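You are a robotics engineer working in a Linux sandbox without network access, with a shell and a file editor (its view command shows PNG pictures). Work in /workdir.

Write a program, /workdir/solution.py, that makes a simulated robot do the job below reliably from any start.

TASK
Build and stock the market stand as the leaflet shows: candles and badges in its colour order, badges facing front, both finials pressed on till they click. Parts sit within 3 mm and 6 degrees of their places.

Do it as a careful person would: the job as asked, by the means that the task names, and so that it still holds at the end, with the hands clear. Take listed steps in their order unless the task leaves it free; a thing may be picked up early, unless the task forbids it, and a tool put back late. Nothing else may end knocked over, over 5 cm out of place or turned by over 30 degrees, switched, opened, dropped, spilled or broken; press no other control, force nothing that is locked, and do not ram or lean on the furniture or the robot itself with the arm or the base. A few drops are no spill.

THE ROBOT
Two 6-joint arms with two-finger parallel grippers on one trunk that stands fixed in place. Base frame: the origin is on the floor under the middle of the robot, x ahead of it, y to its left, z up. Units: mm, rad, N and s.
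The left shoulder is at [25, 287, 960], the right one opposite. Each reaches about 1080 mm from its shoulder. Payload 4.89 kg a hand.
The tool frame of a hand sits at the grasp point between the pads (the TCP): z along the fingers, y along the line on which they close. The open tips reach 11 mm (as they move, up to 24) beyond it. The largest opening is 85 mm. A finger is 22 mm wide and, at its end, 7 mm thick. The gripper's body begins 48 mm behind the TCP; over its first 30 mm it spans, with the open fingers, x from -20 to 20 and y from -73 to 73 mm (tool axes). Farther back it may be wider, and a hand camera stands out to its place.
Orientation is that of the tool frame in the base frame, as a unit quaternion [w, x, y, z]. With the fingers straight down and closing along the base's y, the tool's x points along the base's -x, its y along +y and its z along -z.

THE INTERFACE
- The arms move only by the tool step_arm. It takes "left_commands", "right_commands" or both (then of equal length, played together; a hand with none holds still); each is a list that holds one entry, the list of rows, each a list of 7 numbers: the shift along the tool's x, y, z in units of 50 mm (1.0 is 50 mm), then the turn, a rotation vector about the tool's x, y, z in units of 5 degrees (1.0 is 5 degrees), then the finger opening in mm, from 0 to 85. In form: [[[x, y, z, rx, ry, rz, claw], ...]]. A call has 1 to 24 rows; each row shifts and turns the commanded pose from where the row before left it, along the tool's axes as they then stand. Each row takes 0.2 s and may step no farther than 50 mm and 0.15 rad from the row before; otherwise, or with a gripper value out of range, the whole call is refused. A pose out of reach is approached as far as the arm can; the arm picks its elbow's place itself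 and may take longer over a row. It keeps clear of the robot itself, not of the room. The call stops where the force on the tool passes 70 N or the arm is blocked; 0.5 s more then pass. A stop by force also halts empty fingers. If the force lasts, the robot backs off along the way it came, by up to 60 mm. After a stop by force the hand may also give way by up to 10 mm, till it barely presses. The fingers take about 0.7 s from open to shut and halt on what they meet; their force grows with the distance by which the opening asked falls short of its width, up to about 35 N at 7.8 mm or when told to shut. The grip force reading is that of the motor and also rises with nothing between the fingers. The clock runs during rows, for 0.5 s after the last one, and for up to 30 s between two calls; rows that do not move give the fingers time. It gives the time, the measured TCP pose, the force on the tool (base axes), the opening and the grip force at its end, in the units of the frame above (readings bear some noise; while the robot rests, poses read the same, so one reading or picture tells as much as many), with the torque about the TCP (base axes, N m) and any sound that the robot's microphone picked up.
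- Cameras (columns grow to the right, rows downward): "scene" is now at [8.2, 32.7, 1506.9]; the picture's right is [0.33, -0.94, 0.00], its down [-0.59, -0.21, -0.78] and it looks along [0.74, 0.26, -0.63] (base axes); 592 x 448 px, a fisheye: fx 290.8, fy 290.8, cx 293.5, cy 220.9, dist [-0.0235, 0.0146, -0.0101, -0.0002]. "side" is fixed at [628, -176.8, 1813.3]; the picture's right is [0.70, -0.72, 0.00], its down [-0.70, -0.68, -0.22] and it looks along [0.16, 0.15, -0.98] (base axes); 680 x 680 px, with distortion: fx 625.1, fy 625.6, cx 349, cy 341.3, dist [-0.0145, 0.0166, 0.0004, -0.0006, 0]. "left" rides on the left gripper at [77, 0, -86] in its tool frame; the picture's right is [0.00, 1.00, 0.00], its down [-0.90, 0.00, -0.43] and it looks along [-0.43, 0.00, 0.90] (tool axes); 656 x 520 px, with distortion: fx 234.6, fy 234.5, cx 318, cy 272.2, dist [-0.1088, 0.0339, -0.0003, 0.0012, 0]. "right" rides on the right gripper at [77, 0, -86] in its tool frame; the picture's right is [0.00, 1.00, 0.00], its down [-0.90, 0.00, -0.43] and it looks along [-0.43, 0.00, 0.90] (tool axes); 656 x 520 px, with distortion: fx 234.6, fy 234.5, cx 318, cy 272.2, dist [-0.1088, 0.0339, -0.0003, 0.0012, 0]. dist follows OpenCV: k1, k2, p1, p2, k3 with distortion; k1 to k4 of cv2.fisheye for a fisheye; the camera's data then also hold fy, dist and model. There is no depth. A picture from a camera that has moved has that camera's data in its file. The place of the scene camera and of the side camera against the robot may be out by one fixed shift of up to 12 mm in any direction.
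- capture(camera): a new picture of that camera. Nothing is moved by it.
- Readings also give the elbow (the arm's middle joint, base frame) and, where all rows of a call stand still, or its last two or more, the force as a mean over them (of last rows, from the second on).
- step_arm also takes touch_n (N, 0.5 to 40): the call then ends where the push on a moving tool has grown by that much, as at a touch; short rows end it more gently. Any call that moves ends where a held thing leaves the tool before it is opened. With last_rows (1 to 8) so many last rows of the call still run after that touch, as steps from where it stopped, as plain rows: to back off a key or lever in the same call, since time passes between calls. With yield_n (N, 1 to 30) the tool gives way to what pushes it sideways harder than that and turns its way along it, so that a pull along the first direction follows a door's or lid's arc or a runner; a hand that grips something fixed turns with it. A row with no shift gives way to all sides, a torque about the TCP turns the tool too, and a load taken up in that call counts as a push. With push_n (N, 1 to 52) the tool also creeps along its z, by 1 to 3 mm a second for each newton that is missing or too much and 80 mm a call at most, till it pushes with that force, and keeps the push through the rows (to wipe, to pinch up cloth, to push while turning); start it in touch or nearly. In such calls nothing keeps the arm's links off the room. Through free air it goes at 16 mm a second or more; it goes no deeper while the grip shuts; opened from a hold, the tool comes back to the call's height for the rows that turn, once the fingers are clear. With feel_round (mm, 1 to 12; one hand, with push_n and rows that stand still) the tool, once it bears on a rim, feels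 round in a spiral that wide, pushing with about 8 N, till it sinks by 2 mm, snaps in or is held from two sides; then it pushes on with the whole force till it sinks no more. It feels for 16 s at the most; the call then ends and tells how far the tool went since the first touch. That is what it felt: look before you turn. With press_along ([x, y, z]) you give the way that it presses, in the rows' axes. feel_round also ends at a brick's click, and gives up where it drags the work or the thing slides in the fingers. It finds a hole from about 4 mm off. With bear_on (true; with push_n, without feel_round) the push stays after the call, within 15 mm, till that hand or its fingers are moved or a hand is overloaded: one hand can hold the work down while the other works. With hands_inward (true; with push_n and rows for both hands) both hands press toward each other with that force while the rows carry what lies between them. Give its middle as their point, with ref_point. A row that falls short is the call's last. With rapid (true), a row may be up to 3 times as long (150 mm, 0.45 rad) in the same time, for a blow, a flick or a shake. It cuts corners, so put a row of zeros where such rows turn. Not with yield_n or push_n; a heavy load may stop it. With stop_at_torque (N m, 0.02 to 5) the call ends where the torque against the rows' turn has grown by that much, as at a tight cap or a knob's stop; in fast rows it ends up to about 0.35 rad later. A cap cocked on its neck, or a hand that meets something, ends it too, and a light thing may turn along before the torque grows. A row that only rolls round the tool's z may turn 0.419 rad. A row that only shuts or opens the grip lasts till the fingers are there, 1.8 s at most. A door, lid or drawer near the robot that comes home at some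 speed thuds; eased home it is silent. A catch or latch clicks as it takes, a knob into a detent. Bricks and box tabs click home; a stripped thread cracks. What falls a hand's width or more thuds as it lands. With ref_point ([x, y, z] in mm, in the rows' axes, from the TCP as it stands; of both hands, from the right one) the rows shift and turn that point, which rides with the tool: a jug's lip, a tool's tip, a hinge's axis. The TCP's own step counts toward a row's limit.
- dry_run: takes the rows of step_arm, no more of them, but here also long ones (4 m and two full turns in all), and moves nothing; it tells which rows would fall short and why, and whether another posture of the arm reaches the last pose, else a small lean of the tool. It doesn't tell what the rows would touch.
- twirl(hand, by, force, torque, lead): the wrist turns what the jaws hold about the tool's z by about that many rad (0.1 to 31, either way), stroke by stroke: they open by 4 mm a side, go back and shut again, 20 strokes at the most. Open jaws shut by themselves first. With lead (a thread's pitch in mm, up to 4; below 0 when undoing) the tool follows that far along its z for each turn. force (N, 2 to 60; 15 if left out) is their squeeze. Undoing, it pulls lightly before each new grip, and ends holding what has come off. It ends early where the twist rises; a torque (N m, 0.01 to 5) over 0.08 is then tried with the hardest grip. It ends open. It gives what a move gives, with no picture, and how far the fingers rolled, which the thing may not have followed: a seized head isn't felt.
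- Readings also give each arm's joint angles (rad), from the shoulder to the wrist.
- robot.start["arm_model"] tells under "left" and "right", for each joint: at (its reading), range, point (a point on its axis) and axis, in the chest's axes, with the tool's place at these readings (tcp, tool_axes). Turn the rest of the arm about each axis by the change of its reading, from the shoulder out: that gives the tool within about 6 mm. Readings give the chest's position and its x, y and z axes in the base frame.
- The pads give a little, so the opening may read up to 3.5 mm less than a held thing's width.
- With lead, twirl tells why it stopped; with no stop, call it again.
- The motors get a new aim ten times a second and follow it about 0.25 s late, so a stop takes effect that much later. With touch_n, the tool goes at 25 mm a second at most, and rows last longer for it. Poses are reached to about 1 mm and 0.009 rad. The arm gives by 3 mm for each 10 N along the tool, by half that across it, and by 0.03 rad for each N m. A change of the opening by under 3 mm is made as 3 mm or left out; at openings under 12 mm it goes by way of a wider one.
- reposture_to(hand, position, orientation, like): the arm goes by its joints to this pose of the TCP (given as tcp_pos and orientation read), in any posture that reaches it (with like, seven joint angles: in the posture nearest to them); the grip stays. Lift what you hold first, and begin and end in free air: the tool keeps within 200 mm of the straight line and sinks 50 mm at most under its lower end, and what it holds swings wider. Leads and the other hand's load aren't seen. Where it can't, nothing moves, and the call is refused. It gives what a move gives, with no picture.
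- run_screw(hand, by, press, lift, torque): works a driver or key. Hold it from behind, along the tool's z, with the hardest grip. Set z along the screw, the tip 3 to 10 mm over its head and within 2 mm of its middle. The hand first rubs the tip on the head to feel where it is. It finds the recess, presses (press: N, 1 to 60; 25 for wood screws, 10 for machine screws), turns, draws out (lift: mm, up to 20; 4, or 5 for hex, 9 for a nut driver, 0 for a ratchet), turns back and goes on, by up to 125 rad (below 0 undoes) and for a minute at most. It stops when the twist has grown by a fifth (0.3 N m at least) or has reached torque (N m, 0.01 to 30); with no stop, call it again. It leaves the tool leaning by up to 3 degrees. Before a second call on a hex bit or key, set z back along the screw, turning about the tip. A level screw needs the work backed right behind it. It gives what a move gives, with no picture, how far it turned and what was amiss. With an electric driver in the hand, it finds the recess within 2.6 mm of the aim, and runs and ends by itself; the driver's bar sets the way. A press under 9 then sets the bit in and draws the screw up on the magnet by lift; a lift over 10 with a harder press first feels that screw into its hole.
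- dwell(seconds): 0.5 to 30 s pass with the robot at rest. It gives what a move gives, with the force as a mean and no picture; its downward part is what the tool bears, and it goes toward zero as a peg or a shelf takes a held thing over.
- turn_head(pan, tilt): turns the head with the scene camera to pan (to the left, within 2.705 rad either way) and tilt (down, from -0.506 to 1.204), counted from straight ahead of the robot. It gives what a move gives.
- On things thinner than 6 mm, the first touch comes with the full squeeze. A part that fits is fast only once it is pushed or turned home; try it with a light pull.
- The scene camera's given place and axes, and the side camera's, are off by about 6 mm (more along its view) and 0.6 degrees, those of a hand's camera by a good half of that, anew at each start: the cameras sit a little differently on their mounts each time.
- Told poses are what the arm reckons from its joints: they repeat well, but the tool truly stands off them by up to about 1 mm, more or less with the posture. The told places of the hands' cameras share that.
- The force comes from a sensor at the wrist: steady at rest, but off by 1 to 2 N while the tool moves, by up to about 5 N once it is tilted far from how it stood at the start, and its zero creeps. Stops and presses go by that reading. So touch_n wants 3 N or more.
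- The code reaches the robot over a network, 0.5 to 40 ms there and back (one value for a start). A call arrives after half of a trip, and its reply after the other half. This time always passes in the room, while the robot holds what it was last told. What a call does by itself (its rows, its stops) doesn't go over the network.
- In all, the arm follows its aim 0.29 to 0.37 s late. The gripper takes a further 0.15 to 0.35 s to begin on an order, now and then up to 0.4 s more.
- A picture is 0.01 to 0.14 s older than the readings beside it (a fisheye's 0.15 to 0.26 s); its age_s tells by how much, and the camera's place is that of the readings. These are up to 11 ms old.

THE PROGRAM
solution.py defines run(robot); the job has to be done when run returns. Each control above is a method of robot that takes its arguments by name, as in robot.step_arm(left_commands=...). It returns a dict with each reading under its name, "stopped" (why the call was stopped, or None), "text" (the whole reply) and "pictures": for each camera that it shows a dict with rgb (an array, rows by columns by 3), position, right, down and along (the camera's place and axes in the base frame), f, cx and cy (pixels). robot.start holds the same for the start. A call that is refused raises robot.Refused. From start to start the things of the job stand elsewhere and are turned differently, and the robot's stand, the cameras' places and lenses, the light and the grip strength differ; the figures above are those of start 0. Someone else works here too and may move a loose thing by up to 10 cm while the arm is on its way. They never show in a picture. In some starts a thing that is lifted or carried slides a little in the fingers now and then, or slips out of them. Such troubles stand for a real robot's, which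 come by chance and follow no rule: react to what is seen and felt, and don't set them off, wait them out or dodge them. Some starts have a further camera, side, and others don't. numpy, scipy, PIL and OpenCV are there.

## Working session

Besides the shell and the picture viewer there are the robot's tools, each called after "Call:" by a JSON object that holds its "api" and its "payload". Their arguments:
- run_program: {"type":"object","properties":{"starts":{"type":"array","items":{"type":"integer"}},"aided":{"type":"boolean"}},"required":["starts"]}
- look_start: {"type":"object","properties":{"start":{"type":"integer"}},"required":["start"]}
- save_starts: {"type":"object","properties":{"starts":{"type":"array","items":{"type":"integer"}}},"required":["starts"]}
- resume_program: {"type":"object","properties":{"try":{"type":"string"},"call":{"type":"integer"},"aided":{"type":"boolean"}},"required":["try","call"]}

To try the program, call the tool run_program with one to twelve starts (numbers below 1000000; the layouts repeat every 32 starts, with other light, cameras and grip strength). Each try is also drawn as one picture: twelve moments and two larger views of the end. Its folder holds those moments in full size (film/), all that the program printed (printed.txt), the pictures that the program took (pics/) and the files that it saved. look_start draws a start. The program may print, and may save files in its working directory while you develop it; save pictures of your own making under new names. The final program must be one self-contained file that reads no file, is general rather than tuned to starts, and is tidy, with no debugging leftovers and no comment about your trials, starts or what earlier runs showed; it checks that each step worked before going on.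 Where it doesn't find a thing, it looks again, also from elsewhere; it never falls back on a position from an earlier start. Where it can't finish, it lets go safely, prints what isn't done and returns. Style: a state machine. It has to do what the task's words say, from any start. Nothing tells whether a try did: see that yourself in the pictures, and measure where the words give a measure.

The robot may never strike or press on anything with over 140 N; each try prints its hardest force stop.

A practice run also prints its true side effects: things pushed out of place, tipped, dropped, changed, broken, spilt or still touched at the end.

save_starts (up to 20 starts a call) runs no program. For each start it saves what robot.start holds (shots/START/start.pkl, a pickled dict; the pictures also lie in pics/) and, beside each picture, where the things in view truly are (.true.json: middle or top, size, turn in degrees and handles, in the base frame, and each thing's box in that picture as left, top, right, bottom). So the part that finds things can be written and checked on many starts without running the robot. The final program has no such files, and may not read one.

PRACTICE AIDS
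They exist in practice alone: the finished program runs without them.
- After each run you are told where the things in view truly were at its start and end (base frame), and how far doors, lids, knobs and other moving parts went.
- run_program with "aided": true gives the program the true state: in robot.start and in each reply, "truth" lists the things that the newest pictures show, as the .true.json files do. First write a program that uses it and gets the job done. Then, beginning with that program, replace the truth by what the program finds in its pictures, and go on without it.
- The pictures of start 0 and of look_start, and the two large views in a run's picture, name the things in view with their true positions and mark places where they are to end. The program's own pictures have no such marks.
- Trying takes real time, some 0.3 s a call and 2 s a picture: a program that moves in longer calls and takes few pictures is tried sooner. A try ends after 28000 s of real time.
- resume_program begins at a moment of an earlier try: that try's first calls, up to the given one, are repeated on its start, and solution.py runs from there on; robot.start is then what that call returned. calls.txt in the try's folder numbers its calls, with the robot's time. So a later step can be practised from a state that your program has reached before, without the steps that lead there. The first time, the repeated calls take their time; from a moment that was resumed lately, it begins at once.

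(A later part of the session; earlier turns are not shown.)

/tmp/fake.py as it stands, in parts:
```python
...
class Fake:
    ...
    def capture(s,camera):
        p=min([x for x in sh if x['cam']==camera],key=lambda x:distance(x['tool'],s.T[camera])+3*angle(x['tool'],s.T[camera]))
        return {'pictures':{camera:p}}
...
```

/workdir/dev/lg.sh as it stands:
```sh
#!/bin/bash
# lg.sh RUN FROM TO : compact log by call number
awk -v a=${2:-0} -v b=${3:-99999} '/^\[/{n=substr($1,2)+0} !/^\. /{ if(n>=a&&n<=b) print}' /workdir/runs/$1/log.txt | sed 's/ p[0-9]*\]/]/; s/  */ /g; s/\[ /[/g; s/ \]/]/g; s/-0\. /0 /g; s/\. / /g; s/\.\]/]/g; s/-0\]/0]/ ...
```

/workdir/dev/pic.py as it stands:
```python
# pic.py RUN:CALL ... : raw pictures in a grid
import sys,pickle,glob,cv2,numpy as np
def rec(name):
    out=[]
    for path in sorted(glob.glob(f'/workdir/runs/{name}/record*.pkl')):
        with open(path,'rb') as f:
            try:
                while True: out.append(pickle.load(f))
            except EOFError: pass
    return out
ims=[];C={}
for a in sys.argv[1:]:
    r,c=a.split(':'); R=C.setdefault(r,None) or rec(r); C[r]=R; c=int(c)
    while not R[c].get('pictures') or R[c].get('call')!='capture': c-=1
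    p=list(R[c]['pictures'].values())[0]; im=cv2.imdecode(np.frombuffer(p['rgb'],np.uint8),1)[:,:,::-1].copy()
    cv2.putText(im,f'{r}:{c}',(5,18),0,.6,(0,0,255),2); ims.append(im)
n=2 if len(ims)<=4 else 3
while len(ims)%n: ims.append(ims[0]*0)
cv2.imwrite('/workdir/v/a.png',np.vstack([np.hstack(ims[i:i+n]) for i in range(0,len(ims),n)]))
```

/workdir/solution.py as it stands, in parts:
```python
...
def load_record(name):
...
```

```bash
cd /workdir && ls runs/036_start1058 runs/036_start1058/film; sed -n '1395,1403p' runs/036_start1058/calls.txt | cut -c1-150; cat build.sh; cat dev/tail.py; cat src/d_find.py
```

```text
runs/036_start1058:
calls.txt
film
film.png
log.txt
pics
printed.txt
record.pkl
record1.pkl
record2.pkl
record3.pkl
record4.pkl
record5.pkl
solution.py

runs/036_start1058/film:
00_0s.png
01_85s.png
02_175s.png
03_350s.png
04_659s.png
05_903s.png
06_1232s.png
07_1679s.png
08_2296s.png
09_2681s.png
10_3156s.png
11_3685s.png
1395 1833.0 s step_arm
1396 1834.0 s step_arm
1397 1834.9 s step_arm
1398 1834.9 s capture
1399 1838.0 s step_arm
1400 1839.1 s step_arm
1401 1839.1 s capture
1402 1840.4 s step_arm
1403 1843.8 s step_arm
#!/bin/bash
# build.sh [final | RUN CALL]
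cd /workdir
if [ "$1" = final ]; then cat src/*.py | grep -v '#dev$' > solution.py
else cat src/*.py dev/tail.py > solution.py
  [ -n "$1" ] && sed -i "s/^RESUME = None/RESUME = ('$1', $2)/" solution.py
fi
python -m py_compile solution.py


# ---- dev harness ----
import pickle, os, time, traceback, glob
np.set_printoptions(suppress=True, precision=1, linewidth=250)
LOG = []
CLOCK = {'calls': 0, 't': 0.0, 'pics': 0}
def log(*a, quiet=False):
    LOG.append(f"[{CLOCK['calls']} {CLOCK['t']:.0f}s p{CLOCK['pics']}] " + ' '.join(str(x) for x in a).replace('np.float64', ''))
    if OFFLINE: print(LOG[-1]) if not quiet or OFFLINE > 1 else None
    else:
        with open('log.txt', 'a') as f: f.write(('. ' if quiet else '') + LOG[-1] + '\n')
def tw(A, B):
    t = twist_between(A, B); return np.r_[t[:3], np.degrees(t[3:])]
def extra(text):
    return ' | '.join(l for l in text.split('\n') if not l.startswith(('t:', 'left_', 'right_', 'chest', 'head', 'left joints allow', 'right joints allow')) and 'as much as was asked' not in l and 'stops so far' not in l)
def edge_count(*a):
    e = outline_errors(*a); return int((e < 1.2).sum()), len(e)
OFFLINE = 0
class Recorder:
    def __init__(s, robot, past=None, upto=0):
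        s.robot, s.past, s.upto, s.i = robot, past, upto, 0
        s.Refused = getattr(robot, 'Refused', RuntimeError)
        s.start = past[0] if past else robot.start
        s.file, s.part = open('record.pkl', 'wb') if robot else None, 0
        s.dump(s.start)
    def dump(s, x):
        if s.file:
            if s.file.tell() > 35e6: s.part += 1; s.file = open(f'record{s.part}.pkl', 'wb')
            pickle.dump(pack(x), s.file); s.file.flush()
    def __getattr__(s, name):
        def call(**k):
            replay = s.past and s.i + 1 < len(s.past) and (CLOCK['calls'] < s.upto or not s.robot)
            if replay:
                s.i += 1; r = s.past[s.i]
                if r['call'] != name: raise SystemError(f"replay wants {name}, has {r['call']} at {CLOCK}")
                r = unpack(r)
            elif not s.robot: raise SystemError('end of record')
            else:
                r = dict(getattr(s.robot, name)(**k)); r['call'] = name; r['args'] = k
            s.dump(r)
            CLOCK['pics'] += name == 'capture'; CLOCK['calls'] += 1
            CLOCK['t'] = r.get('t', CLOCK['t'])
            if name != 'capture' and extra(r['text']): log('>', extra(r['text']))
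            return r
        return call
def pack(r):
    r = dict(r); r['pictures'] = {k: dict(p, rgb=p['rgb'] if isinstance(p['rgb'], bytes) else cv2.imencode('.png', np.asarray(p['rgb']), [16, 1])[1].tobytes()) for k, p in r.get('pictures', {}).items()}
    return r
def unpack(r):
    r = dict(r); r['pictures'] = {k: dict(p, rgb=cv2.imdecode(np.frombuffer(p['rgb'], np.uint8), 1)) for k, p in r.get('pictures', {}).items()}
    return r
def load_record(name):
    out = []
    for path in sorted(glob.glob(f'/workdir/runs/{name}/record*.pkl')):
      with open(path, 'rb') as f:
        try:
            while True: out.append(pickle.load(f))
        except EOFError: pass
    out[0] = unpack(out[0])
    return out
RESUME = None
DROPS = None
class DropJob(Job):
    def __init__(s, robot):
        Job.__init__(s, robot)
        s.chance = np.random.default_rng(int(np.asarray(robot.start['pictures']['left']['rgb'], np.int64).sum()))
        s.drops = [int(s.chance.choice(d)) for d in DROPS[0]]; s.shows = [int(s.chance.choice(d)) for d in DROPS[2]]; log('DROPS', s.drops, s.shows); s.all = None
    def bring(s):
        s.all = s.all or list(s.steps)
        i = s.all.index(s.step) if s.step in s.all else -1
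        if i in s.drops:
            s.drops.remove(i); hand = s.hand
            up, over, _ = route(hand, hand.within_reach(s.seated_tool(s.step.depth + SAG)), s.things)
            h = s.chance.uniform(0.3, 1) * (up[2, 3] - hand.tool[2, 3])
            if s.chance.random() < 0.4: hand.go(up); L = hand.line(up, over); hand.follow(L[:1 + int(s.chance.random() * len(L) * .8)])
            else: hand.rise(h)
            log('DROP', str(s.step), round(h), hand.load.middle()); hand.grip(s.plan.grip.width + 5); hand.let_go(); hand.send(np.zeros((5, 6)))
            raise Trouble('dev drop')
        if i in s.shows:
            s.shows.remove(i); return s.show
        return Job.bring(s)
    def give_up(s):
        step = next((t for t in s.steps if not t.part), None)
        if not step or step.kind not in ('badge', 'candle', 'finial'): return Job.give_up(s)
        log('SKIP', str(step)); print('SKIP', step); s.steps.remove(step); s.mishaps = 0
        if s.hand.load and s.find_resting_place(): s.set_down()
        if s.hand.load: return None
        s.lost = None
        if s.plan and s.hand is s.plan.hand and distance(s.hand.tool, s.grip_pose()) < s.plan.clear: s.withdraw()
        return s.choose
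    def choose(s):
        if sum(1 for t in s.steps if t.part) >= DROPS[1]: return s.finish
        return Job.choose(s)
def measure(J, robot):
    found = plan_push(J.base, J.hands, J.things)
    if not found or not all(s.part for s in J.steps): return
    hand, push = found; B = J.base.pose; hand.claw = 0.0
    J.travel(hand, hand.within_reach(B @ shift(-50, -15) @ STANDOFF @ push))
    hand.go(hand.within_reach(B @ shift(-50, -22, -48) @ push), 8.0)
    NOM={'stepped side':[(-125,0,58),(125,0,58)],'badge shelf':[(0,30,98)],'candle shelf':[(0,-30,62)],'sign post':[(-100,30,156.5),(100,30,156.5)],'stall sign':[(0,30,192)],
         'badge card':[(44*i-66,28,123) for i in range(4)],'stall candle':[(54*i-81,-30,62.5) for i in range(4)]}
    acc = {}; tilts = {}
    for k in range(16):
        hand.go(hand.within_reach(B @ shift(-50 + 0.9 * k, -14 + 1.3 * k, -48) @ push), 0.5)
        for cam in ('scene', hand.name):
            t = robot.capture(camera=cam)['truth']; b = next((x for x in t if 'base' in x['name']), None)
            if b and len(t) >= 13: break
        if not b: continue
        for x in t:
            if x['name'] in NOM:
                p = carry(turn(EZ, -b['yaw']), np.array(x['centre']) - b['centre']) + (0, -1, 10)
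                q = min(NOM[x['name']], key=lambda q: np.linalg.norm(p - q)); acc.setdefault(x['name'], {}).setdefault(q[0], []).append(p - q)
                tilts[x['name']] = max(tilts.get(x['name'], 0), x['tilt'])
    print('MEASURE', '; '.join(n + ' ' + ' '.join('%.1f,%.1f' % tuple(np.mean(v, 0)[:2]) for _, v in sorted(d.items())) for n, d in acc.items()),
          'WORST %.2f' % max(np.linalg.norm(np.mean(v, 0)[:2]) for d in acc.values() for v in d.values() if len(v) > 5), {k: v for k, v in tilts.items() if v})
    hand.go(hand.within_reach(B @ shift(-50, -15) @ STANDOFF @ push))
def run(robot):
    t0 = time.time()
    r = Recorder(robot, load_record(RESUME[0]), RESUME[1]) if RESUME else Recorder(robot)
    try:
        J = (DropJob if DROPS else Job)(r); J.run()
    except Exception: log(traceback.format_exc()); print(traceback.format_exc()[-400:])
    print(CLOCK, round(time.time() - t0), round(time.process_time()))
# ---------------------------------------------------------------------------
# Finding things on the table
# ---------------------------------------------------------------------------

WORK_AREA = ((520.0, 1280.0), (-640.0, 700.0))
CELL = 4.0
FULL_TURN, HALF_TURN = np.arange(-180, 180, 3.0), np.arange(-90, 90, 2.0)
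TELLING = {"cream": "white", "amber": "vivid amber", "orange": "vivid amber"}       # shades that no wood has

LOOK_ALIKES = {                 # moves after which a part looks nearly the same
    "finial": [turn(EY, 180)] + [turn(EZ, yaw) @ turn(EY, lean) for lean in (45, 90, 135) for yaw in range(0, 360, 45)],
    "post": [turn(EY, lean) @ shift(z=z) for lean in (0, 180) for z in range(-42, 43, 12)],
}


class ColourMap:
    """What some views say about the colours on level planes over the table: 1 yes, -1 no, 0 not seen."""

    def __init__(self, views, known=(), area=WORK_AREA):
        self.views, self.area = views, area
        self.solids = {view: [thing.solid(view) for thing in known] for view in views}
        self.levels, self.layers = {}, {}

    def level(self, z):
        if z not in self.levels:
            points = level_grid(*self.area, CELL, z)
            flat, self.levels[z] = points.reshape(-1, 3), []
            for view in self.views:
                seen = view.shows(flat)
                seen[seen] = ~hidden(view.eye[:3, 3], flat[seen], self.solids[view], 2.0, 6.0)
                self.levels[z].append((seen.reshape(points.shape[:2]), view.colours(view.pixels(points))))
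        return self.levels[z]

    def layer(self, z, colour):
        z = TABLE_Z + 6.0 * round((z - TABLE_Z) / 6.0)
        if (z, colour) not in self.layers:
            votes = sum(seen * (2.0 * is_colour(rgb, colour) - 1) for seen, rgb in self.level(z))
            count = sum(seen.astype(float) for seen, _ in self.level(z))
            self.layers[z, colour] = np.pad((votes / np.maximum(count, 1)).astype(np.float32), 60)
        return self.layers[z, colour]

    def places(self, marks, stance, yaws, count):
        """The best level places for a thing with these marks that stands like stance: score and pose."""
        points = carry(stance, [point for point, _, _ in marks])
        layers = [self.layer(point[2], colour) for point, (_, colour, _) in zip(points, marks)]
        weights = np.array([weight for _, _, weight in marks], np.float32)
        rows, columns = np.array(layers[0].shape) - 120
        scores = np.zeros((len(yaws), rows, columns), np.float32)
        for score, yaw in zip(scores, yaws):
            cells = np.round(carry(turn(EZ, yaw), points)[:, :2] / CELL).astype(int) + 60
            for (i, j), layer, weight in zip(cells, layers, weights / np.abs(weights).sum()):
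                score += weight * layer[i:i + rows, j:j + columns]
        found = []
        for _ in range(count):
            k, i, j = np.unravel_index(scores.argmax(), scores.shape)
            place = shift(self.area[0][0] + i * CELL, self.area[1][0] + j * CELL) @ turn(EZ, yaws[k]) @ stance
            found.append((float(scores[k, i, j]), place))
            alike = np.abs((np.asarray(yaws) - yaws[k] + 180) % 360 - 180) < 20
            scores[alike, max(i - 4, 0):i + 5, max(j - 4, 0):j + 5] = -9
        return found

    def table_area(self):
        """The ranges of x and y over which the grey of the table top shows."""
        grey = cv2.medianBlur(np.uint8(self.layer(TABLE_Z, "grey")[60:-60, 60:-60] > 0), 7)
        _, labels, sizes, _ = cv2.connectedComponentsWithStats(grey)
        points = level_grid(*self.area, CELL, TABLE_Z)[labels == 1 + sizes[1:, cv2.CC_STAT_AREA].argmax()]
        return [tuple(np.percentile(points[:, i], (0.2, 99.8))) for i in (0, 1)]

    def room_around(self, thing):
        """A function that tells how far points lie inside the free table top, were the thing not there."""
        points = level_grid(*self.area, CELL, TABLE_Z)
        own = (np.abs(carry(inverse(thing.world()), points)[..., :2]) < thing.shape.boxes[0, 3:5] + 6).all(-1)
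        free = np.uint8(own | (self.layer(TABLE_Z, "grey")[60:-60, 60:-60] > 0))
        free = cv2.medianBlur(cv2.morphologyEx(free, cv2.MORPH_CLOSE, np.ones((3, 3), np.uint8)), 3)
        room = CELL * (distance_transform_edt(free) - distance_transform_edt(1 - free))

        def room_at(spots):
            cells = np.round((spots[..., :2] - points[0, 0, :2]) / CELL).astype(int)
            return room[tuple(np.moveaxis(np.clip(cells, 0, np.array(room.shape) - 1), -1, 0))]
        return room_at


def best_order(table, colours):
    """The likeliest order of the colours, its score and its lead over the next, from a table [place, colour]."""
    scores = {order: table[range(len(order)), order].sum() for order in itertools.permutations(range(len(colours)))}
    first, second = sorted(scores, key=scores.get, reverse=True)[:2]
    return [colours[i] for i in first], scores[first], scores[first] - scores[second]


class Figure:
    """A picture on the leaflet with a row of parts: their spots, bare paper, and the landmarks of each colour."""

    INKS = {"red": (0.6, 0.16, 0.19), "orange": (0.66, 0.36, 0.22), "yellow": (0.78, 0.62, 0.22),
            "green": (0.25, 0.42, 0.26), "blue": (0.2, 0.28, 0.47), "purple": (0.37, 0.23, 0.46)}

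    def __init__(self, colours, spots, paper, **landmarks):
        self.colours, self.spots, self.paper, self.landmarks = colours, spots, paper, landmarks

    def glance(self, view, leaflet):
        """How well a view shows the landmarks, and the colours of the row that lies among them."""
        def sample(points, shifts):
            world = carry(leaflet.world() @ SHEET, shifts.reshape(-1, 1, 3) + np.pad(points, ((0, 0), (0, 1))))
            return view.colours(view.pixels(world)) * view.shows(world)[..., None]

        shifts = level_grid((-24, 25), (-12, 13), 1.0, 0.0).reshape(-1, 3)
        paper = sample(self.paper, shifts)
        white = np.percentile(paper, 85, axis=(0, 1)) + 1
        fits = [likeness(sample(points, shifts) / white, name).mean(1) for name, points in self.landmarks.items()]
        fits = np.prod(fits, 0) * (np.minimum((paper / white).min(2), 1) ** 3).mean(1)
        row = sample(self.spots, shifts[fits.argmax()] + level_grid((-3, 4), (-3, 4), 1.5, 0.0)) / white
        return fits.max() * row.any(2).all(), row.mean(0)

    def read(self, views, leaflet):
        """The order of the colours, where the two views that show it best are clear about it and agree; else None."""
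        def pattern(rgb):
            return unit(np.ravel(rgb - np.mean(rgb, 0))).reshape(-1, 3)

        inks, orders = pattern([self.INKS[name] for name in self.colours]), []
        for shown, row in sorted((self.glance(view, leaflet) for view in views), key=lambda glance: -glance[0])[:2]:
            order, score, lead = best_order(pattern(row) @ inks.T, self.colours)
            log("figure", round(float(shown), 2), round(score, 2), round(lead, 2), order)  #dev
            orders.append(order if shown > 0.02 and score > 0.85 and lead > 0.04 else None)
        return orders[0] if orders[0] == orders[1] else None


BADGE_FIGURE = Figure(          # the finished stand
    ("orange", "green", "blue", "purple"), [(-102 + 11.9 * i, 60.5 - 1.15 * i) for i in ROW],
    paper=[(-139, 72), (-65, 68), (-102, 86), (-149, 52), (-56, 48), (-120, 87), (-84, 84)],
    red=[(-129, 84), (-74.5, 78)],
    teal=[(x, 49.5 - 0.11 * (x + 100)) for x in (-138, -120, -106, -91, -66)],
    pink=[(x, 34 - 0.1 * (x + 100)) for x in (-135, -120, -106, -91, -77)])
CANDLE_FIGURE = Figure(         # the stand from above
    ("red", "yellow", "green", "purple"), [(104.5 + 26.9 * i, 30.3) for i in ROW],
    paper=[(22, 30), (22, 60), (186, 30), (186, 60), (110, 86), (160, 86)],
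    red=[(x + dx, 60.3) for x in (54.5, 154.5) for dx in (-2, 2)],
    teal=[(x, y) for x in (60, 105, 150) for y in (51, 69)],
    pink=[(104.5 + 26.9 * i, 30.3) for i in range(-2, 3)])


def around(point, reach):
    return (point[0] - reach, point[0] + reach), (point[1] - reach, point[1] + reach)


def track(views, root, things):
    """Bring a thing and what it carries up to date; the share of their edges that the views bear out."""
    group = [thing for thing in things if root in thing.lineage()]
    fit(views, {thing: thing.play for thing in group}, things, (5, 3, 2))
    if agreement(views, group, things) < 0.75:
        refit(views, root, [root.pose], 3 * np.array(root.play), things, (16, 10, 6, 3, 2))
    return agreement(views, group, things)


def track_load(views, part, things, resting=False):
    """Bring the pose of a part in the fingers up to date. Unless it is resting, it may have slid and swung far.

    The hand's own camera sees it edge-on, so a slide shows clearly only on a wide part, or in a second view.
    """
    spread = part.play
    if len(views) > 1:
        spread = np.where(part.play > 1, 4, 1) * part.play
    fit(views, {part: spread}, things, (5, 3, 2))
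    telling = len(views) > 1 or np.ptp(part.shape.corners[:, 0]) > 100
    if telling and not resting and agreement(views[-1:], [part], things) < 0.8:
        down = unit(-views[0].tool[2, :3] * (1, 0, 1))
        starts = [pose(PAD_MIDDLE + slid * down) @ turn(EY, swung) @ pose(-PAD_MIDDLE) @ part.home
                  for slid in (0, 7, 14, 22, -6) for swung in (0, -7, 7, -15, 15, -26, 26)]
        refit(views, part, starts, 2 * part.play, things, (8, 4, 2))


def seek_on_rack(views, part, things):
    """Where the edges do not bear out the place of a shelf or the sign, try the next likeliest ones."""
    if agreement(views, [part], things) < 0.9:
        colours = ColourMap(views, [thing for thing in things if thing is not part])
        stances = shift(z=RACK_Z), shift(z=RACK_Z - 8)
        places = [T for stance in stances for _, T in colours.places(part.shape.marks, stance, HALF_TURN, 5)]
        refit(views, part, places, ON_RACK, things, (12, 8, 4, 2))
        refit(views, part, [part.pose @ shift(x) for x in (-30, -15, 15, 30)], ON_RACK, things, (12, 8, 4, 2))


def seek_moved(views, root, things):
    """Fit the base or the tray, with what it carries, from the likeliest places near where it was."""
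    group = [thing for thing in things if root in thing.lineage()]
    marks = [(carry(inverse(root.pose) @ thing.world(), point), colour, weight)
             for thing in group for point, colour, weight in thing.shape.marks]
    others = [thing for thing in things if thing not in group]
    colours = ColourMap(views, others, around(root.pose[:2, 3], 330))
    found = colours.places(marks, shift(z=TABLE_Z), yaw_of(root.pose) + np.arange(-60, 61, 2.0), 5)
    refit(views, root, [T for _, T in found], ON_TABLE, things, (12, 8, 4, 2))


class Stain:
    """Where a view has a part's colour over the table: above 0 yes, below 0 no, 0 where that cannot be told."""

    SPAN, GRAIN = 1.8, 0.009        # of the undistorted picture, in tangents

    def __init__(self, view, part, things, table):
        self.back = inverse(view.eye)
        rays = 1500 * level_grid((-self.SPAN, self.SPAN), (-self.SPAN, self.SPAN), self.GRAIN, 1.0)
        far, eye = carry(view.eye, rays.reshape(-1, 3)), view.eye[:3, 3]
        shade = TELLING.get(part.colour, part.colour)
        own = is_colour(view.colours(view.lens(rays)), shade).ravel()
        alike = [thing.solid(view) for thing in things if thing is not part
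                 and (TELLING.get(thing.colour, thing.colour) == shade or thing.kind == "leaflet")]
        top = (shift(z=TABLE_Z), np.array([[*np.mean(table, 1), 0, *np.ptp(table, axis=1) / 2, 1]]))
        votes = np.where(own & hidden(eye, far, [top], 0, 0), 1.0, -0.5) * view.shows(far)
        votes[own] *= ~hidden(eye, far[own], alike, 2, 0)
        self.votes = np.float32(votes.reshape(rays.shape[:2]))
        self.blur(2.0)

    def blur(self, width):
        self.soft = cv2.GaussianBlur(self.votes, (0, 0), width)

    def at(self, points):
        """The votes at points, and where these are in the picture."""
        local = carry(self.back, points)
        cells = (local[..., :2] / np.maximum(local[..., 2:], 1) + self.SPAN) / self.GRAIN + 0.5
        cells = np.clip(cells, 0, len(self.soft) - 1)
        return self.soft[cells[..., 0].astype(int), cells[..., 1].astype(int)], cells

    def cover(self, bodies):
        """For each body of points, how much more of the picture it covers with the colour than without."""
        votes, cells = self.at(bodies)
        cells = cells - cells.mean(1, keepdims=True)
        return votes.mean(1) * np.abs(np.linalg.det(cells.transpose(0, 2, 1) @ cells)) ** 0.3


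def poses_by_colour(views, part, things, table, area):
    """Resting poses in which a part accounts for most of its colour in the views, the best first.

    They are found by a random search uphill.
    """
    stains, chance = [Stain(view, part, things, table) for view in views], np.random.default_rng(len(views))
    body = part.shape.body[:64] - part.shape.middle
    agility = 8 / np.sqrt((body ** 2).mean(0).sum() - (body ** 2).mean(0) + 200)      # rad about each of its axes
    grid = level_grid(*area, 7.0, TABLE_Z + 300).reshape(-1, 3)
    grounds = np.full(len(grid), TABLE_Z + 20)
    for thing in things:
        if thing is not part and thing.kind != "leaflet":
            corners = carry(thing.world(), thing.shape.corners)
            over = ((grid > corners.min(0) - 30) & (grid < corners.max(0) + 30))[:, :2].all(1)
            grounds[over] = np.maximum(grounds[over], min(corners[:, 2].max(), TABLE_Z + 110))
    nearest = cKDTree(grid[:, :2])

    def settled(middles, turns):
        """The middles, moved so that the part neither floats nor sinks into the table, and their scores."""
        points = middles[:, None] + body @ turns.transpose(0, 2, 1)
        lowest, (off, i) = points[..., 2].min(1), nearest.query(middles[:, :2])
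        drop = (np.clip(lowest, TABLE_Z, grounds[i] + 4) - lowest)[:, None] * EZ
        return middles + drop, sum(stain.cover(points + drop[:, None]) for stain in stains) - 1e6 * (off > 7)

    reach, heights = np.abs(body).max(), TABLE_Z + np.arange(4, 160, 10)
    spots = np.vstack([(grid * (1, 1, 0) + z * EZ)[z < grounds + min(reach, 50)] for z in heights])
    votes = np.array([stain.at(spots)[0] for stain in stains])
    spots = spots[np.argsort(-(np.sqrt(votes + 0.51) * (votes != 0)).sum(0))[:int(30 + 12 * reach)]]
    turns = Rotation.random(6000, chance).as_matrix()
    middles, scores = settled(chance.choice(spots, 6000), turns)
    for size in np.geomspace(1.0, 0.06, 24):
        best = np.argsort(-scores)[:int(60 + 200 * size)]
        for stain in stains:
            stain.blur(0.4 + 1.3 * size)
        steps = chance.normal(0, size, (10, len(best), 6)) * np.linspace(0, 1, 10)[:, None, None]
        swings = Rotation.from_rotvec((steps[..., 3:] * agility).reshape(-1, 3)).as_matrix()
        turns = (turns[best] @ swings.reshape(10, -1, 3, 3)).reshape(-1, 3, 3)
        middles, scores = settled((middles[best] + 12 * steps[..., :3]).reshape(-1, 3), turns)
        kept = scores.reshape(10, -1).argmax(0) * len(best) + np.arange(len(best))
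        middles, turns, scores = middles[kept], turns[kept], scores[kept]
    return [pose(middles[i], turns[i]) @ pose(-part.shape.middle) for i in np.argsort(-scores)]


def turned_over(part, T, turns):
    """A part's poses after each of the turns about its middle."""
    return [T @ pose(part.shape.middle) @ each @ pose(-part.shape.middle) for each in turns]


def levelled(part, T):
    """A part's pose, set square on the ground where it very nearly is so; a round part gets a level y."""
    if part.shape.rounds:
        T = T @ turn(EZ, np.degrees(np.arctan2(-T[2, 1], -T[2, 0])))
    up = T[2, :3]
    swing = np.cross(np.eye(3)[np.abs(up).argmax()] * np.sign(up[np.abs(up).argmax()]), up)
    if np.linalg.norm(swing) * np.ptp(part.shape.corners, axis=0).max() > (4 if part.kind == "finial" else 3):
        return T
    return turned_over(part, T, [pose(axes=spin(swing))])[0]


def likely_poses(views, part, things, table, area):
    """Where a lost part may be: where its colour is, straight under where it was, or shifted on the level."""
    middle, places = pose(part.shape.middle), []
    for T in poses_by_colour(views, part, things, table, area):
        if all(distance(T @ middle, other @ middle) > 6 or abs(T[:3, 2] @ other[:3, 2]) < 0.97 for other in places):
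            places.append(T)
    flips = [np.eye(4)] + [turn(axis, 180) for axis in np.eye(3)[:1 if part.shape.rounds else 3]]
    starts = [start for T in places[:3] for start in turned_over(part, T, flips)]
    starts += [at_height(part.world(), z) for z in (TABLE_Z + 3, RACK_Z)]
    if part.shape.marks:
        colours = ColourMap(views, [thing for thing in things if thing is not part], area)
        yaws = [0] if part.shape.rounds else HALF_TURN
        starts += [T for z in (TABLE_Z, RACK_Z) for _, T in colours.places(part.shape.marks, shift(z=z), yaws, 2)]
    return starts


def faces_rightly(views, badge):
    """Whether the views from behind a badge show its colour in its middle, and those from the front its button."""
    ring, score = carry(badge.world() @ shift(0, -2, 28.5) @ turn(EX, 90), 10.5 * np.array(compass(12))), 0.0
    for view in views:
        coloured = is_colour(view.colours(view.pixels(ring)), badge.colour)
        score += unit(view.eye[:3, 3] - ring[0]) @ badge.world()[:3, 1] * (view.shows(ring) @ (coloured - 0.5))
    return score > 0


def is_plausible(views, part, things):
    """Whether the views bear out a loose part's pose; a tall one does not stand on its tip."""
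    if part.kind in ("candle", "post") and lean_of(part.pose) > 150:
        return False
    if part.colour == "cream":          # paper and glare are cream too, so edges have to tell
        return presence(views, part, things) > 0.5 and agreement(views, [part], things) > 0.7
    return (presence(views, part, things, shade=TELLING.get(part.colour)) > 0.5
            and agreement(views, [part], things) > 0.38 and (part.kind != "badge" or faces_rightly(views, part)))


def best_fit(views, part, starts, last, things):
    """The best pose that a loose part's fit reaches from the starts; None where the views bear out none."""
    found = []
    for start in starts:
        part.lay(start)
        for view in views:
            view.wobble = np.zeros(6)
        fit(views, {part: (4, 4, 4, 20, 20, 1) if part.kind == "finial" else ANYHOW}, things, (8, 5, 3, 2))
        # Of two poses that look alike, the likelier has turned over less and has its foot nearer to the old place.
        doubt = lean_of(inverse(last) @ part.pose) / 30 + np.hypot(*(part.pose - last)[:2, 3]) / 25
        log("  seek", part.middle(), part.pose[:3, 2], part.pose[:3, 1], edge_count(views, [part], things), round(merit(views, [part], things)), round(presence(views, part, things), 2), round(doubt, 1), quiet=True)  #dev
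        if is_plausible(views, part, things):
            found.append((merit(views, [part], things) - doubt, part.pose))
    return max(found, key=lambda one: one[0])[1] if found else None


def seek_part(views, part, last, things, table, area):
    """Find a part, last known at the pose last, however it lies in an area of the table; False where it is not seen."""
    T = best_fit(views, part, likely_poses(views, part, things, table, area), last, things)
    if T is not None and part.kind in LOOK_ALIKES:
        T = best_fit(views, part, turned_over(part, T, [np.eye(4)] + LOOK_ALIKES[part.kind]), last, things)
    part.lay(last if T is None else T, LOOSE)
    return T is not None
```

```bash
cd /workdir && cat > dev/replay_tail.py <<'EOF'

def run(robot):
    rec = load_record('036_start1058')
    def tell(i):
        t = robot.capture(camera='scene')['truth']
        print(i, [(x['centre'], x.get('tilt')) for x in t if 'post' in x['name']], [(x['centre']) for x in t if 'badge shelf' in x['name']])
    tell(1398)
    for i in range(1399, 1448):
        r = rec[i]
        if r['call'] == 'capture': continue
        getattr(robot, r['call'])(**r['args'])
        if i in (1399, 1409, 1412, 1415, 1419, 1420, 1422, 1423, 1426, 1428, 1431, 1434, 1445, 1446): tell(i)
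EOF
./build.sh && cat dev/replay_tail.py >> solution.py
```

```text
(no output)
```

Call:
{"api": "resume_program", "payload": {"try": "036_start1058", "call": 1398, "aided": true}}

```text
start 1058: the program ran to its end; ended at 1903 s after 55 calls; force stops 0; side effects: stall sign is still touched; picture: runs/037_start1058/film.png
truly, at the start (base frame, mm): stall stand base middle [725.0, 1.0, 750.0], turned 67.0 degrees; stepped side middle [911.0, -349.0, 794.0], turned -90.0 degrees; stepped side middle [911.0, -404.0, 794.0], turned -90.0 degrees; badge shelf middle [792.0, 272.0, 762.0], turned 177.0 degrees; candle shelf middle [875.0, 373.0, 761.0], turned -179.0 degrees; badge card middle [719.0, -284.0, 772.0], turned -90.0 degrees; badge card middle [718.0, -400.0, 772.0], turned -90.0 degrees; badge card middle [719.0, -226.0, 772.0], turned -90.0 degrees; badge card middle [718.0, -342.0, 772.0], turned -90.0 degrees; stall candle middle [786.0, -342.0, 786.0], turned -90.0 degrees; stall candle middle [786.0, -226.0, 786.0], turned -90.0 degrees; stall candle middle [786.0, -400.0, 786.0], turned -90.0 degrees; stall candle middle [786.0, -284.0, 786.0], turned -90.0 degrees; sign post middle [956.0, -224.0, 809.0], turned -90.0 degrees; sign post middle [956.0, -284.0, 809.0], turned -90.0 degrees; stall sign middle [759.0, 210.0, 771.0], turned 179.0 degrees
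truly, at the end (base frame, mm): stall stand base middle [725.0, 0.0, 750.0], turned 67.0 degrees; stepped side middle [675.0, -115.0, 798.0], turned 67.0 degrees; stepped side middle [773.0, 116.0, 798.0], turned 67.0 degrees; badge shelf middle [696.0, 12.0, 838.0], turned -113.0 degrees; candle shelf middle [751.0, -11.0, 802.0], turned -113.0 degrees; badge card middle [674.0, -51.0, 863.0], turned 67.0 degrees; badge card middle [691.0, -10.0, 863.0], turned 67.0 degrees; badge card middle [708.0, 31.0, 863.0], turned 67.0 degrees; badge card middle [725.0, 71.0, 863.0], turned 67.0 degrees; stall candle middle [720.0, -85.0, 802.0], turned -112.0 degrees; stall candle middle [741.0, -36.0, 802.0], turned -114.0 degrees; stall candle middle [761.0, 14.0, 802.0], turned -98.0 degrees; stall candle middle [783.0, 64.0, 802.0], turned -113.0 degrees; sign post middle [735.0, 104.0, 896.0], turned -37.0 degrees; sign post middle [668.0, -76.0, 900.0], turned -79.0 degrees; stall sign middle [696.0, 11.0, 1008.0], turned -113.0 degrees
1398 [([956.0, -224.0, 809.0], 0), ([658.0, -80.0, 896.0], 0)] [[697.0, 12.0, 838.0]]
1399 [([956.0, -224.0, 809.0], 0), ([658.0, -80.0, 896.0], 0)] [[697.0, 12.0, 838.0]]
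1409 [([955.0, -224.0, 1053.0], 0), ([658.0, -80.0, 896.0], 0)] [[697.0, 12.0, 838.0]]
1412 [([736.0, 104.0, 937.0], 1), ([658.0, -80.0, 896.0], 0)] [[697.0, 12.0, 838.0]]
1415 [([731.0, 105.0, 908.0], 0), ([658.0, -80.0, 896.0], 0)] [[697.0, 12.0, 838.0]]
1419 [([734.0, 103.0, 907.0], 0), ([658.0, -79.0, 896.0], 0)] [[697.0, 12.0, 838.0]]
1420 [([734.0, 103.0, 908.0], 0), ([658.0, -80.0, 896.0], 0)] [[696.0, 12.0, 838.0]]
1422 [([734.0, 102.0, 907.0], 0), ([658.0, -79.0, 896.0], 0)] [[697.0, 12.0, 838.0]]
1423 [([735.0, 104.0, 908.0], 0), ([659.0, -78.0, 896.0], 0)] [[698.0, 14.0, 838.0]]
1426 [([735.0, 104.0, 896.0], 0), ([668.0, -75.0, 900.0], 12)] [[696.0, 12.0, 838.0]]
1428 [([735.0, 104.0, 896.0], 0), ([668.0, -76.0, 900.0], 12)] [[696.0, 12.0, 838.0]]
1431 [([735.0, 104.0, 896.0], 0), ([668.0, -76.0, 900.0], 12)] [[696.0, 12.0, 838.0]]
1434 [([735.0, 104.0, 896.0], 0), ([668.0, -76.0, 900.0], 12)] [[696.0, 12.0, 838.0]]
1445 [([735.0, 104.0, 896.0], 0), ([668.0, -76.0, 900.0], 12)] [[696.0, 12.0, 838.0]]
1446 [([735.0, 104.0, 896.0], 0), ([668.0, -76.0, 900.0], 12)] [[696.0, 12.0, 838.0]]
```

```bash
cd /workdir && grep -n "TROUBLE\|found\|search\|nudge\|== " runs/036_start1027/log.txt | sed 's/  */ /g' | cut -c1-170 | head -50; cat dev/states.py dev/st.py dev/lib.py
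```

```text
38:[52 98s p15] == brown side right [ 0. 24. 0.] 0.6 base
62:[81 142s p20] == brown side right [ 0. 16. 0.] 0.1 base
87:[109 182s p26] == pink candle shelf left [0. 8. 0.] 0.0 base
112:[140 227s p32] == teal badge shelf left [0. 8. 0.] 0.0 base
136:[166 265s p37] == blue badge right [0. 8. 0.] 0.7 base
161:[200 316s p42] == orange badge right [ 0. -0. 0.] 1.2 base
186:[227 354s p48] == purple badge left [ 0. -0. 0.] 1.2 base
198:[240 376s p50] TROUBLE bring the part slipped out of the fingers
201:. [245 384s p51] state search
203:[258 403s p55] search [ 707.4 -166.7 919.4] 0.02 (0, 252)
224:[265 418s p58] found [ 673. -166.4 750.4] [-0.9 0.1 -0.4] [-0.4 0. 0.9]
226:[265 418s p58] == purple badge left [ 90. -65. -0.] 13.8 tray
256:. [311 507s p66] state nudge
257:[311 507s p66] TROUBLE nudge no grip reaches both the part and its place
261:. [314 512s p67] state nudge
262:[314 512s p67] TROUBLE nudge no grip reaches both the part and its place
266:. [316 514s p68] state nudge
267:[316 514s p68] TROUBLE nudge no grip reaches both the part and its place
271:. [318 517s p69] state nudge
272:[318 517s p69] TROUBLE nudge no grip reaches both the part and its place
276:. [320 519s p70] state nudge
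277:[320 519s p70] TROUBLE nudge no grip reaches both the part and its place
281:. [322 522s p71] state nudge
282:[322 522s p71] TROUBLE nudge no grip reaches both the part and its place
286:. [324 524s p72] state nudge
287:[324 524s p72] TROUBLE nudge no grip reaches both the part and its place
291:. [326 526s p73] state nudge
292:[326 526s p73] TROUBLE nudge no grip reaches both the part and its place
296:. [328 529s p74] state nudge
297:[328 529s p74] TROUBLE nudge no grip reaches both the part and its place
# states.py RUN...: replay runs with their own code; dump the world at each choose that has a loose part, and at each seek_part
import sys,pickle,os,numpy as np
for run in sys.argv[1:]:
    if os.path.exists(f'/workdir/dev/st/{run}.pkl'): continue
    G={'__name__':'sol'}; exec(compile(open(f'/workdir/runs/{run}/solution.py').read(),'sol','exec'),G)
    G['OFFLINE']=1; G['log']=lambda *a,**k:None; G['print']=lambda *a,**k:None
    V=G['View']; init=V.__init__
    def vinit(s,*a): init(s,*a); s.call=G['CLOCK']['calls']
    V.__init__=vinit
    J=G['Job']; job=G['DropJob' if G.get('DROPS') else 'Job'](G['Recorder'](None,G['load_record'](run))); out=[]
    def dump(what,part,views=()):
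        T=job.things
        out.append(dict(what=what,call=G['CLOCK']['calls'],part=T.index(part),
            things=[(t.kind,t.colour,t.pose,T.index(t.parent) if t.parent else None,t.holder.name if t.holder else None,t.pivot,t.play,t.home,job.tray_places.get(t)) for t in T],
            steps=[(str(s),s.place,T.index(s.part) if s.part else None) for s in job.steps],area=getattr(job,'area',None),
            views=[(v.call,v.hand.name,v.opening,v.wobble) for v in views],hands={h.name:(h.mount,h.gain,h.tool) for h in job.hands}))
    ch=J.choose
    def choose(s):
        if G['CLOCK']['calls']>1500: raise SystemError
        step=next((t for t in s.steps if not t.part),None)
        loose=[p for p in s.parts_for(step) if not p.parent] if step else []
        if loose or (step and s.mishaps and s.parts_for(step)): dump('choose',(loose or s.parts_for(step))[0])
        return ch(s)
    J.choose=choose; sp=G['seek_part']
    def seek(views,part,*a): dump('seek',part,views); return sp(views,part,*a)
    G['seek_part']=seek
    try: job.run()
    except SystemError as e: pass
    pickle.dump((out,job.room_at(G['level_grid'](*G['WORK_AREA'],G['CELL'],740.))),open(f'/workdir/dev/st/{run}.pkl','wb')); print(run,len(out),G['CLOCK'],flush=True)
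exec(open('/workdir/dev/lib.py').read()); OFFLINE=0; log=lambda *a,**k:None
_ST={}
def states(run):
    if run not in _ST: _ST[run]=pickle.load(open(f'/workdir/dev/st/{run}.pkl','rb'))+(unpack(pickle.load(open(f'/workdir/runs/{run}/record.pkl','rb'))),)
    return _ST[run]
def job_at(run,call,what='choose'):
    out,room,st=states(run); c=next(x for x in out if x['what']==what and x['call']>=call)
    r=R0(st); r.Refused=KeyError; J=Job(r); hands={h.name:h for h in J.hands}
    for n,(m,g,t) in c['hands'].items(): h=hands[n]; h.mount,h.gain,h.tool=m,g,t
    J.things=T=[Thing(k,col,P_) for k,col,P_,*_ in c['things']]; J.tray_places={}
    for t,(_,_,_,p,h,pv,pl,hm,tp) in zip(T,c['things']):
        t.parent=None if p is None else T[p]; t.holder=hands.get(h); t.pivot,t.play,t.home=pv,pl,hm
        if tp is not None: J.tray_places[t]=tp
    J.base,J.tray,J.leaflet=T[:3]; J.parts=T[3:]; J.area=c['area']; J.call=c['call']
    J.room_at=lambda s: room[tuple(np.moveaxis(np.clip(np.round((np.asarray(s)[...,:2]-(WORK_AREA[0][0],WORK_AREA[1][0]))/CELL).astype(int),0,np.array(room.shape)-1),-1,0))]
    J.steps=[]
    for s in leaflet_steps(J.base,'blue orange purple green'.split(),'yellow purple green red'.split()):
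        for name,place,p in c['steps']:
            if name==str(s) and np.allclose(place,s.place): s.part=None if p is None else T[p]; J.steps.append(s)
    J.seen=[]
    for call,n,op,w in c['views']:
        v=View(hands[n],unpack(record(run)[call])['pictures'][n],op); v.wobble=w; J.seen.append(v)
    return J,T[c['part']]
COL={'wood':(170,210,230),'cream':(220,240,240),'brown':(30,60,110),'amber':(30,130,210),'teal':(160,160,0),'pink':(220,170,240),'red':(0,0,220),'orange':(0,120,255),'yellow':(0,220,240),'green':(0,170,0),'blue':(220,60,0),'purple':(200,40,140)}
def sketch(J,part,solids=(),r=130,k=1.6,text=''):
    """top view round the part; x up, y left"""
    n=int(2*r*k); im=np.full((n,n,3),170,np.uint8); m=part.middle()
    px=lambda p:np.int32(np.round(np.c_[(m[1]-p[:,1]+r)*k,(m[0]-p[:,0]+r)*k]))
    bx=[(carry(t.world(),b[:3]+CORNERS*b[3:]),COL[t.colour]) for t in J.things for b in t.shape.boxes]
    for c,col in sorted(bx,key=lambda o:o[0][:,2].max()):
        h=cv2.convexHull(px(c)); cv2.fillConvexPoly(im,h,col); cv2.polylines(im,[h],True,(60,60,60))
    for T,bs,col in solids:
        for b in bs: cv2.polylines(im,[cv2.convexHull(px(carry(T,b[:3]+CORNERS*b[3:])))],True,col)
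    cv2.putText(im,text,(3,14),0,.45,(0,0,0),1); im[0]=im[:,0]=0; return im
import glob,pickle,sys,os,json,time
def source(skip=()): return ''.join(open(f).read() for f in sorted(glob.glob('/workdir/src/*.py')) if os.path.basename(f)[0] not in skip)
exec(compile(source(),'src','exec'))
np.set_printoptions(suppress=True,precision=2,linewidth=200)
class FakeRobot:
    def __init__(s,n): s.start=pickle.load(open(f'/workdir/shots/{n%32}/start.pkl','rb'))
def truth(n):
    th={}
    for f in glob.glob(f'/workdir/shots/{n%32}/pics/*.true.json'):
        for t in json.load(open(f))['things']: th[(t['name'],tuple(t['centre']))]=t
    return [th[k] for k in sorted(th)]
def draw(v,things,k=2,allt=None):
    im=cv2.resize(np.clip(v.rgb[:,:,::-1],0,255).astype(np.uint8),None,fx=k,fy=k,interpolation=cv2.INTER_CUBIC)
    for m in matches_of([v],things,allt or things,2):
        e,w,loc=m.errors()
        for p,ee in zip(v.lens(loc),e):
            c=(0,255,0) if abs(ee)<.5 else (0,200,255) if abs(ee)<1.2 else (0,0,255)
            cv2.circle(im,tuple(np.round(((p+.5)*k-.5)*8).astype(int)),7,c,-1,cv2.LINE_AA,3)
    return im
def grid(ims,c,name='/workdir/v/a.png'):
    ims=list(ims)
    while len(ims)%c: ims.append(ims[0]*0)
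    cv2.imwrite(name,np.vstack([np.hstack(ims[i:i+c]) for i in range(0,len(ims),c)]))
def P(x,y,z,yaw=0): return shift(x,y,z)@turn(EZ,yaw)
class R0:
    def __init__(s,st): s.start=st
SURV=[1,5,6,9,12,15,17,21,26,27,28,30]
def survey(n):
    st,sh=pickle.load(open(f'/workdir/runs/007_start{n}/shots.pkl','rb')); r=R0(st)
    H={k:Hand(r,k) for k in('left','right')}
    return H,[View(H[s['cam']],s,s['opening']) for s in sh]
KIND={'stall stand base':('base','wood'),'badge shelf':('badge shelf','teal'),'candle shelf':('candle shelf','pink'),'stall sign':('sign','cream')}
def true_things(n):
    out={}
    for t in truth(n):
        if t['name'] in KIND:
            k,c=KIND[t['name']]; x,y,z=t['centre']; T=P(x,y,z-t['size'][2]/2,t['yaw'])
            if k=='base': T=T@shift(0,1,0)
            out[k]=Thing(k,c,T); out[k].tilt=t['tilt']
    c=np.array([t['centre'] for t in truth(n) if t['name']=='stall candle']); yaw=[t['yaw'] for t in truth(n) if t['name']=='stall candle'][0]
    out['tray']=Thing('tray','wood',P(*c.mean(0)[:2],740,yaw)@shift(0,55,0))
    return out

exec(open('/workdir/dev/tail.py').read()); OFFLINE=1
_REC={}
def record(run):
    if run not in _REC: _REC[run]=load_record(run)
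    return _REC[run]
def cases(run):
    if not os.path.exists(f'/workdir/runs/{run}/cases.pkl'): os.system(f'python /workdir/dev/cases.py {run}')
    return pickle.load(open(f'/workdir/runs/{run}/cases.pkl','rb'))
class Case:
    def __init__(s,run,c,after=False):
        if isinstance(c,int): c=[x for x in cases(run) if x['call']==c][0]
        rec=record(run); s.c=c; s.hands={n:Hand(R0(rec[0]),n) for n in('left','right')}
        for n,(m,g,t) in c['hands'].items(): h=s.hands[n]; h.mount,h.gain,h.tool=m.copy(),g.copy(),t.copy()
        s.things=[Thing(k,col,(c['after'][i] if after else T).copy()) for i,(k,col,T,*_) in enumerate(c['things'])]
        for t,(_,_,_,p,h,pv) in zip(s.things,c['things']): t.parent=None if p is None else s.things[p]; t.holder=s.hands.get(h); t.pivot=pv
        s.free={s.things[i]:v for i,v in c['free'].items()}; s.part=None if c['part'] is None else s.things[c['part']]
        s.views=[]
        for call,n,op,w in c['views']:
            v=View(s.hands[n],unpack(rec[call])['pictures'][n],op); v.wobble=w.copy(); s.views.append(v)
        s.view=s.views[-1]; s.base=s.things[0]
    def fit(s): fit(s.views,s.free,s.things,*s.c['args'],**s.c['kw']); return s
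def crop(v,things,allt,point,r=80,k=4,dots=True):
    u=v.pixels(np.array([point]))[0]; im=draw(v,things if dots else [],k,allt)
    x,y=np.clip(u[0],r,656-r)*k,np.clip(u[1],r,520-r)*k
    return im[int(y-r*k):int(y-r*k)+2*r*k,int(x-r*k):int(x-r*k)+2*r*k]
```

```bash
cd /workdir && bash dev/lg.sh 036_start1027 225 314; python dev/states.py 036_start1027; python dev/pic.py 036_start1027:265 036_start1027:258 036_start1027:311 036_start1027:314
```

```text
[227 354s] verify [-0.1 0.1 0 2.6 0.1 -0.2] (48, 62) 0.76
[227 354s] == purple badge left [0 0 0] 1.2 base
[238 373s] grasp 5.5 [-0.1 -0.3 -0.1] [-0.4 0.4 -0.2]
[240 376s] > stopped in row 5 (left hand): the held thing left the tool
[240 376s] TROUBLE bring the part slipped out of the fingers
[245 384s] again base [754.1 38.9 740] -36.2 [-0.7 0.8 0 0 0 0.1] 1 0.92
[251 392s] again tray [822.4 -263.3 740] -94.2 [0.2 -0.6 0 0 0 -0.1] 1 0.98
[258 403s] search [707.4 -166.7 919.4] 0.02 (0, 252)
[265 418s] found [673 -166.4 750.4] [-0.9 0.1 -0.4] [-0.4 0 0.9]
[265 418s] == purple badge left [90 -65 0] 13.8 tray
[278 451s] grasp 36.0 [0.2 -0.1 0.4] [-1 4 -1.1]
[283 463s] sight part [-0.3 -0.1 -0.5 0.2 0 0] (39, 39) root [-0.6 -0.7 0.2] 0.93
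[286 466s] sight part [0 0 0.1 0 0.1 0.1] (39, 39) root [0.2 0.3 0.1] 0.93
[288 472s] sink 8 [-0.4 3.4 12.5] TOUCH [0.4 -0.1 1]
[289 472s] sight part [-0.1 -0.2 0.1 0 0 0] (39, 39) root [-0.1 -0.2 0] 0.87
[289 472s] gauge [-0.1 -0.2 -0.5 0.1 0 0.1] off [-0.4 2.8 12 -0.1 -0.1 0.4] (39, 39)
[294 479s] sink 9 [-0.6 0 -0.9] [-0.3 1.5 7.2]
[298 483s] verify [0 0 0 0 0 0] (0, 0) -1
[306 502s] on top right [15 0 0] [-0.7 0 -1] [-0.2 1 0.5]
[307 504s] press 10 [-0.2 -0.2 -1.2] [-3.1 0 12.1]
[311 507s] verify [-0.1 0 0 3 0 -0.1] (48, 53) 1.0
[311 507s] TROUBLE nudge no grip reaches both the part and its place
[314 512s] again base [754.4 38.2 740] -36.2 [0.7 -0.4 0 0 0 0] 1 0.92
[314 512s] TROUBLE nudge no grip reaches both the part and its place
036_start1027 14 {'calls': 330, 't': 534.8, 'pics': 74}
```

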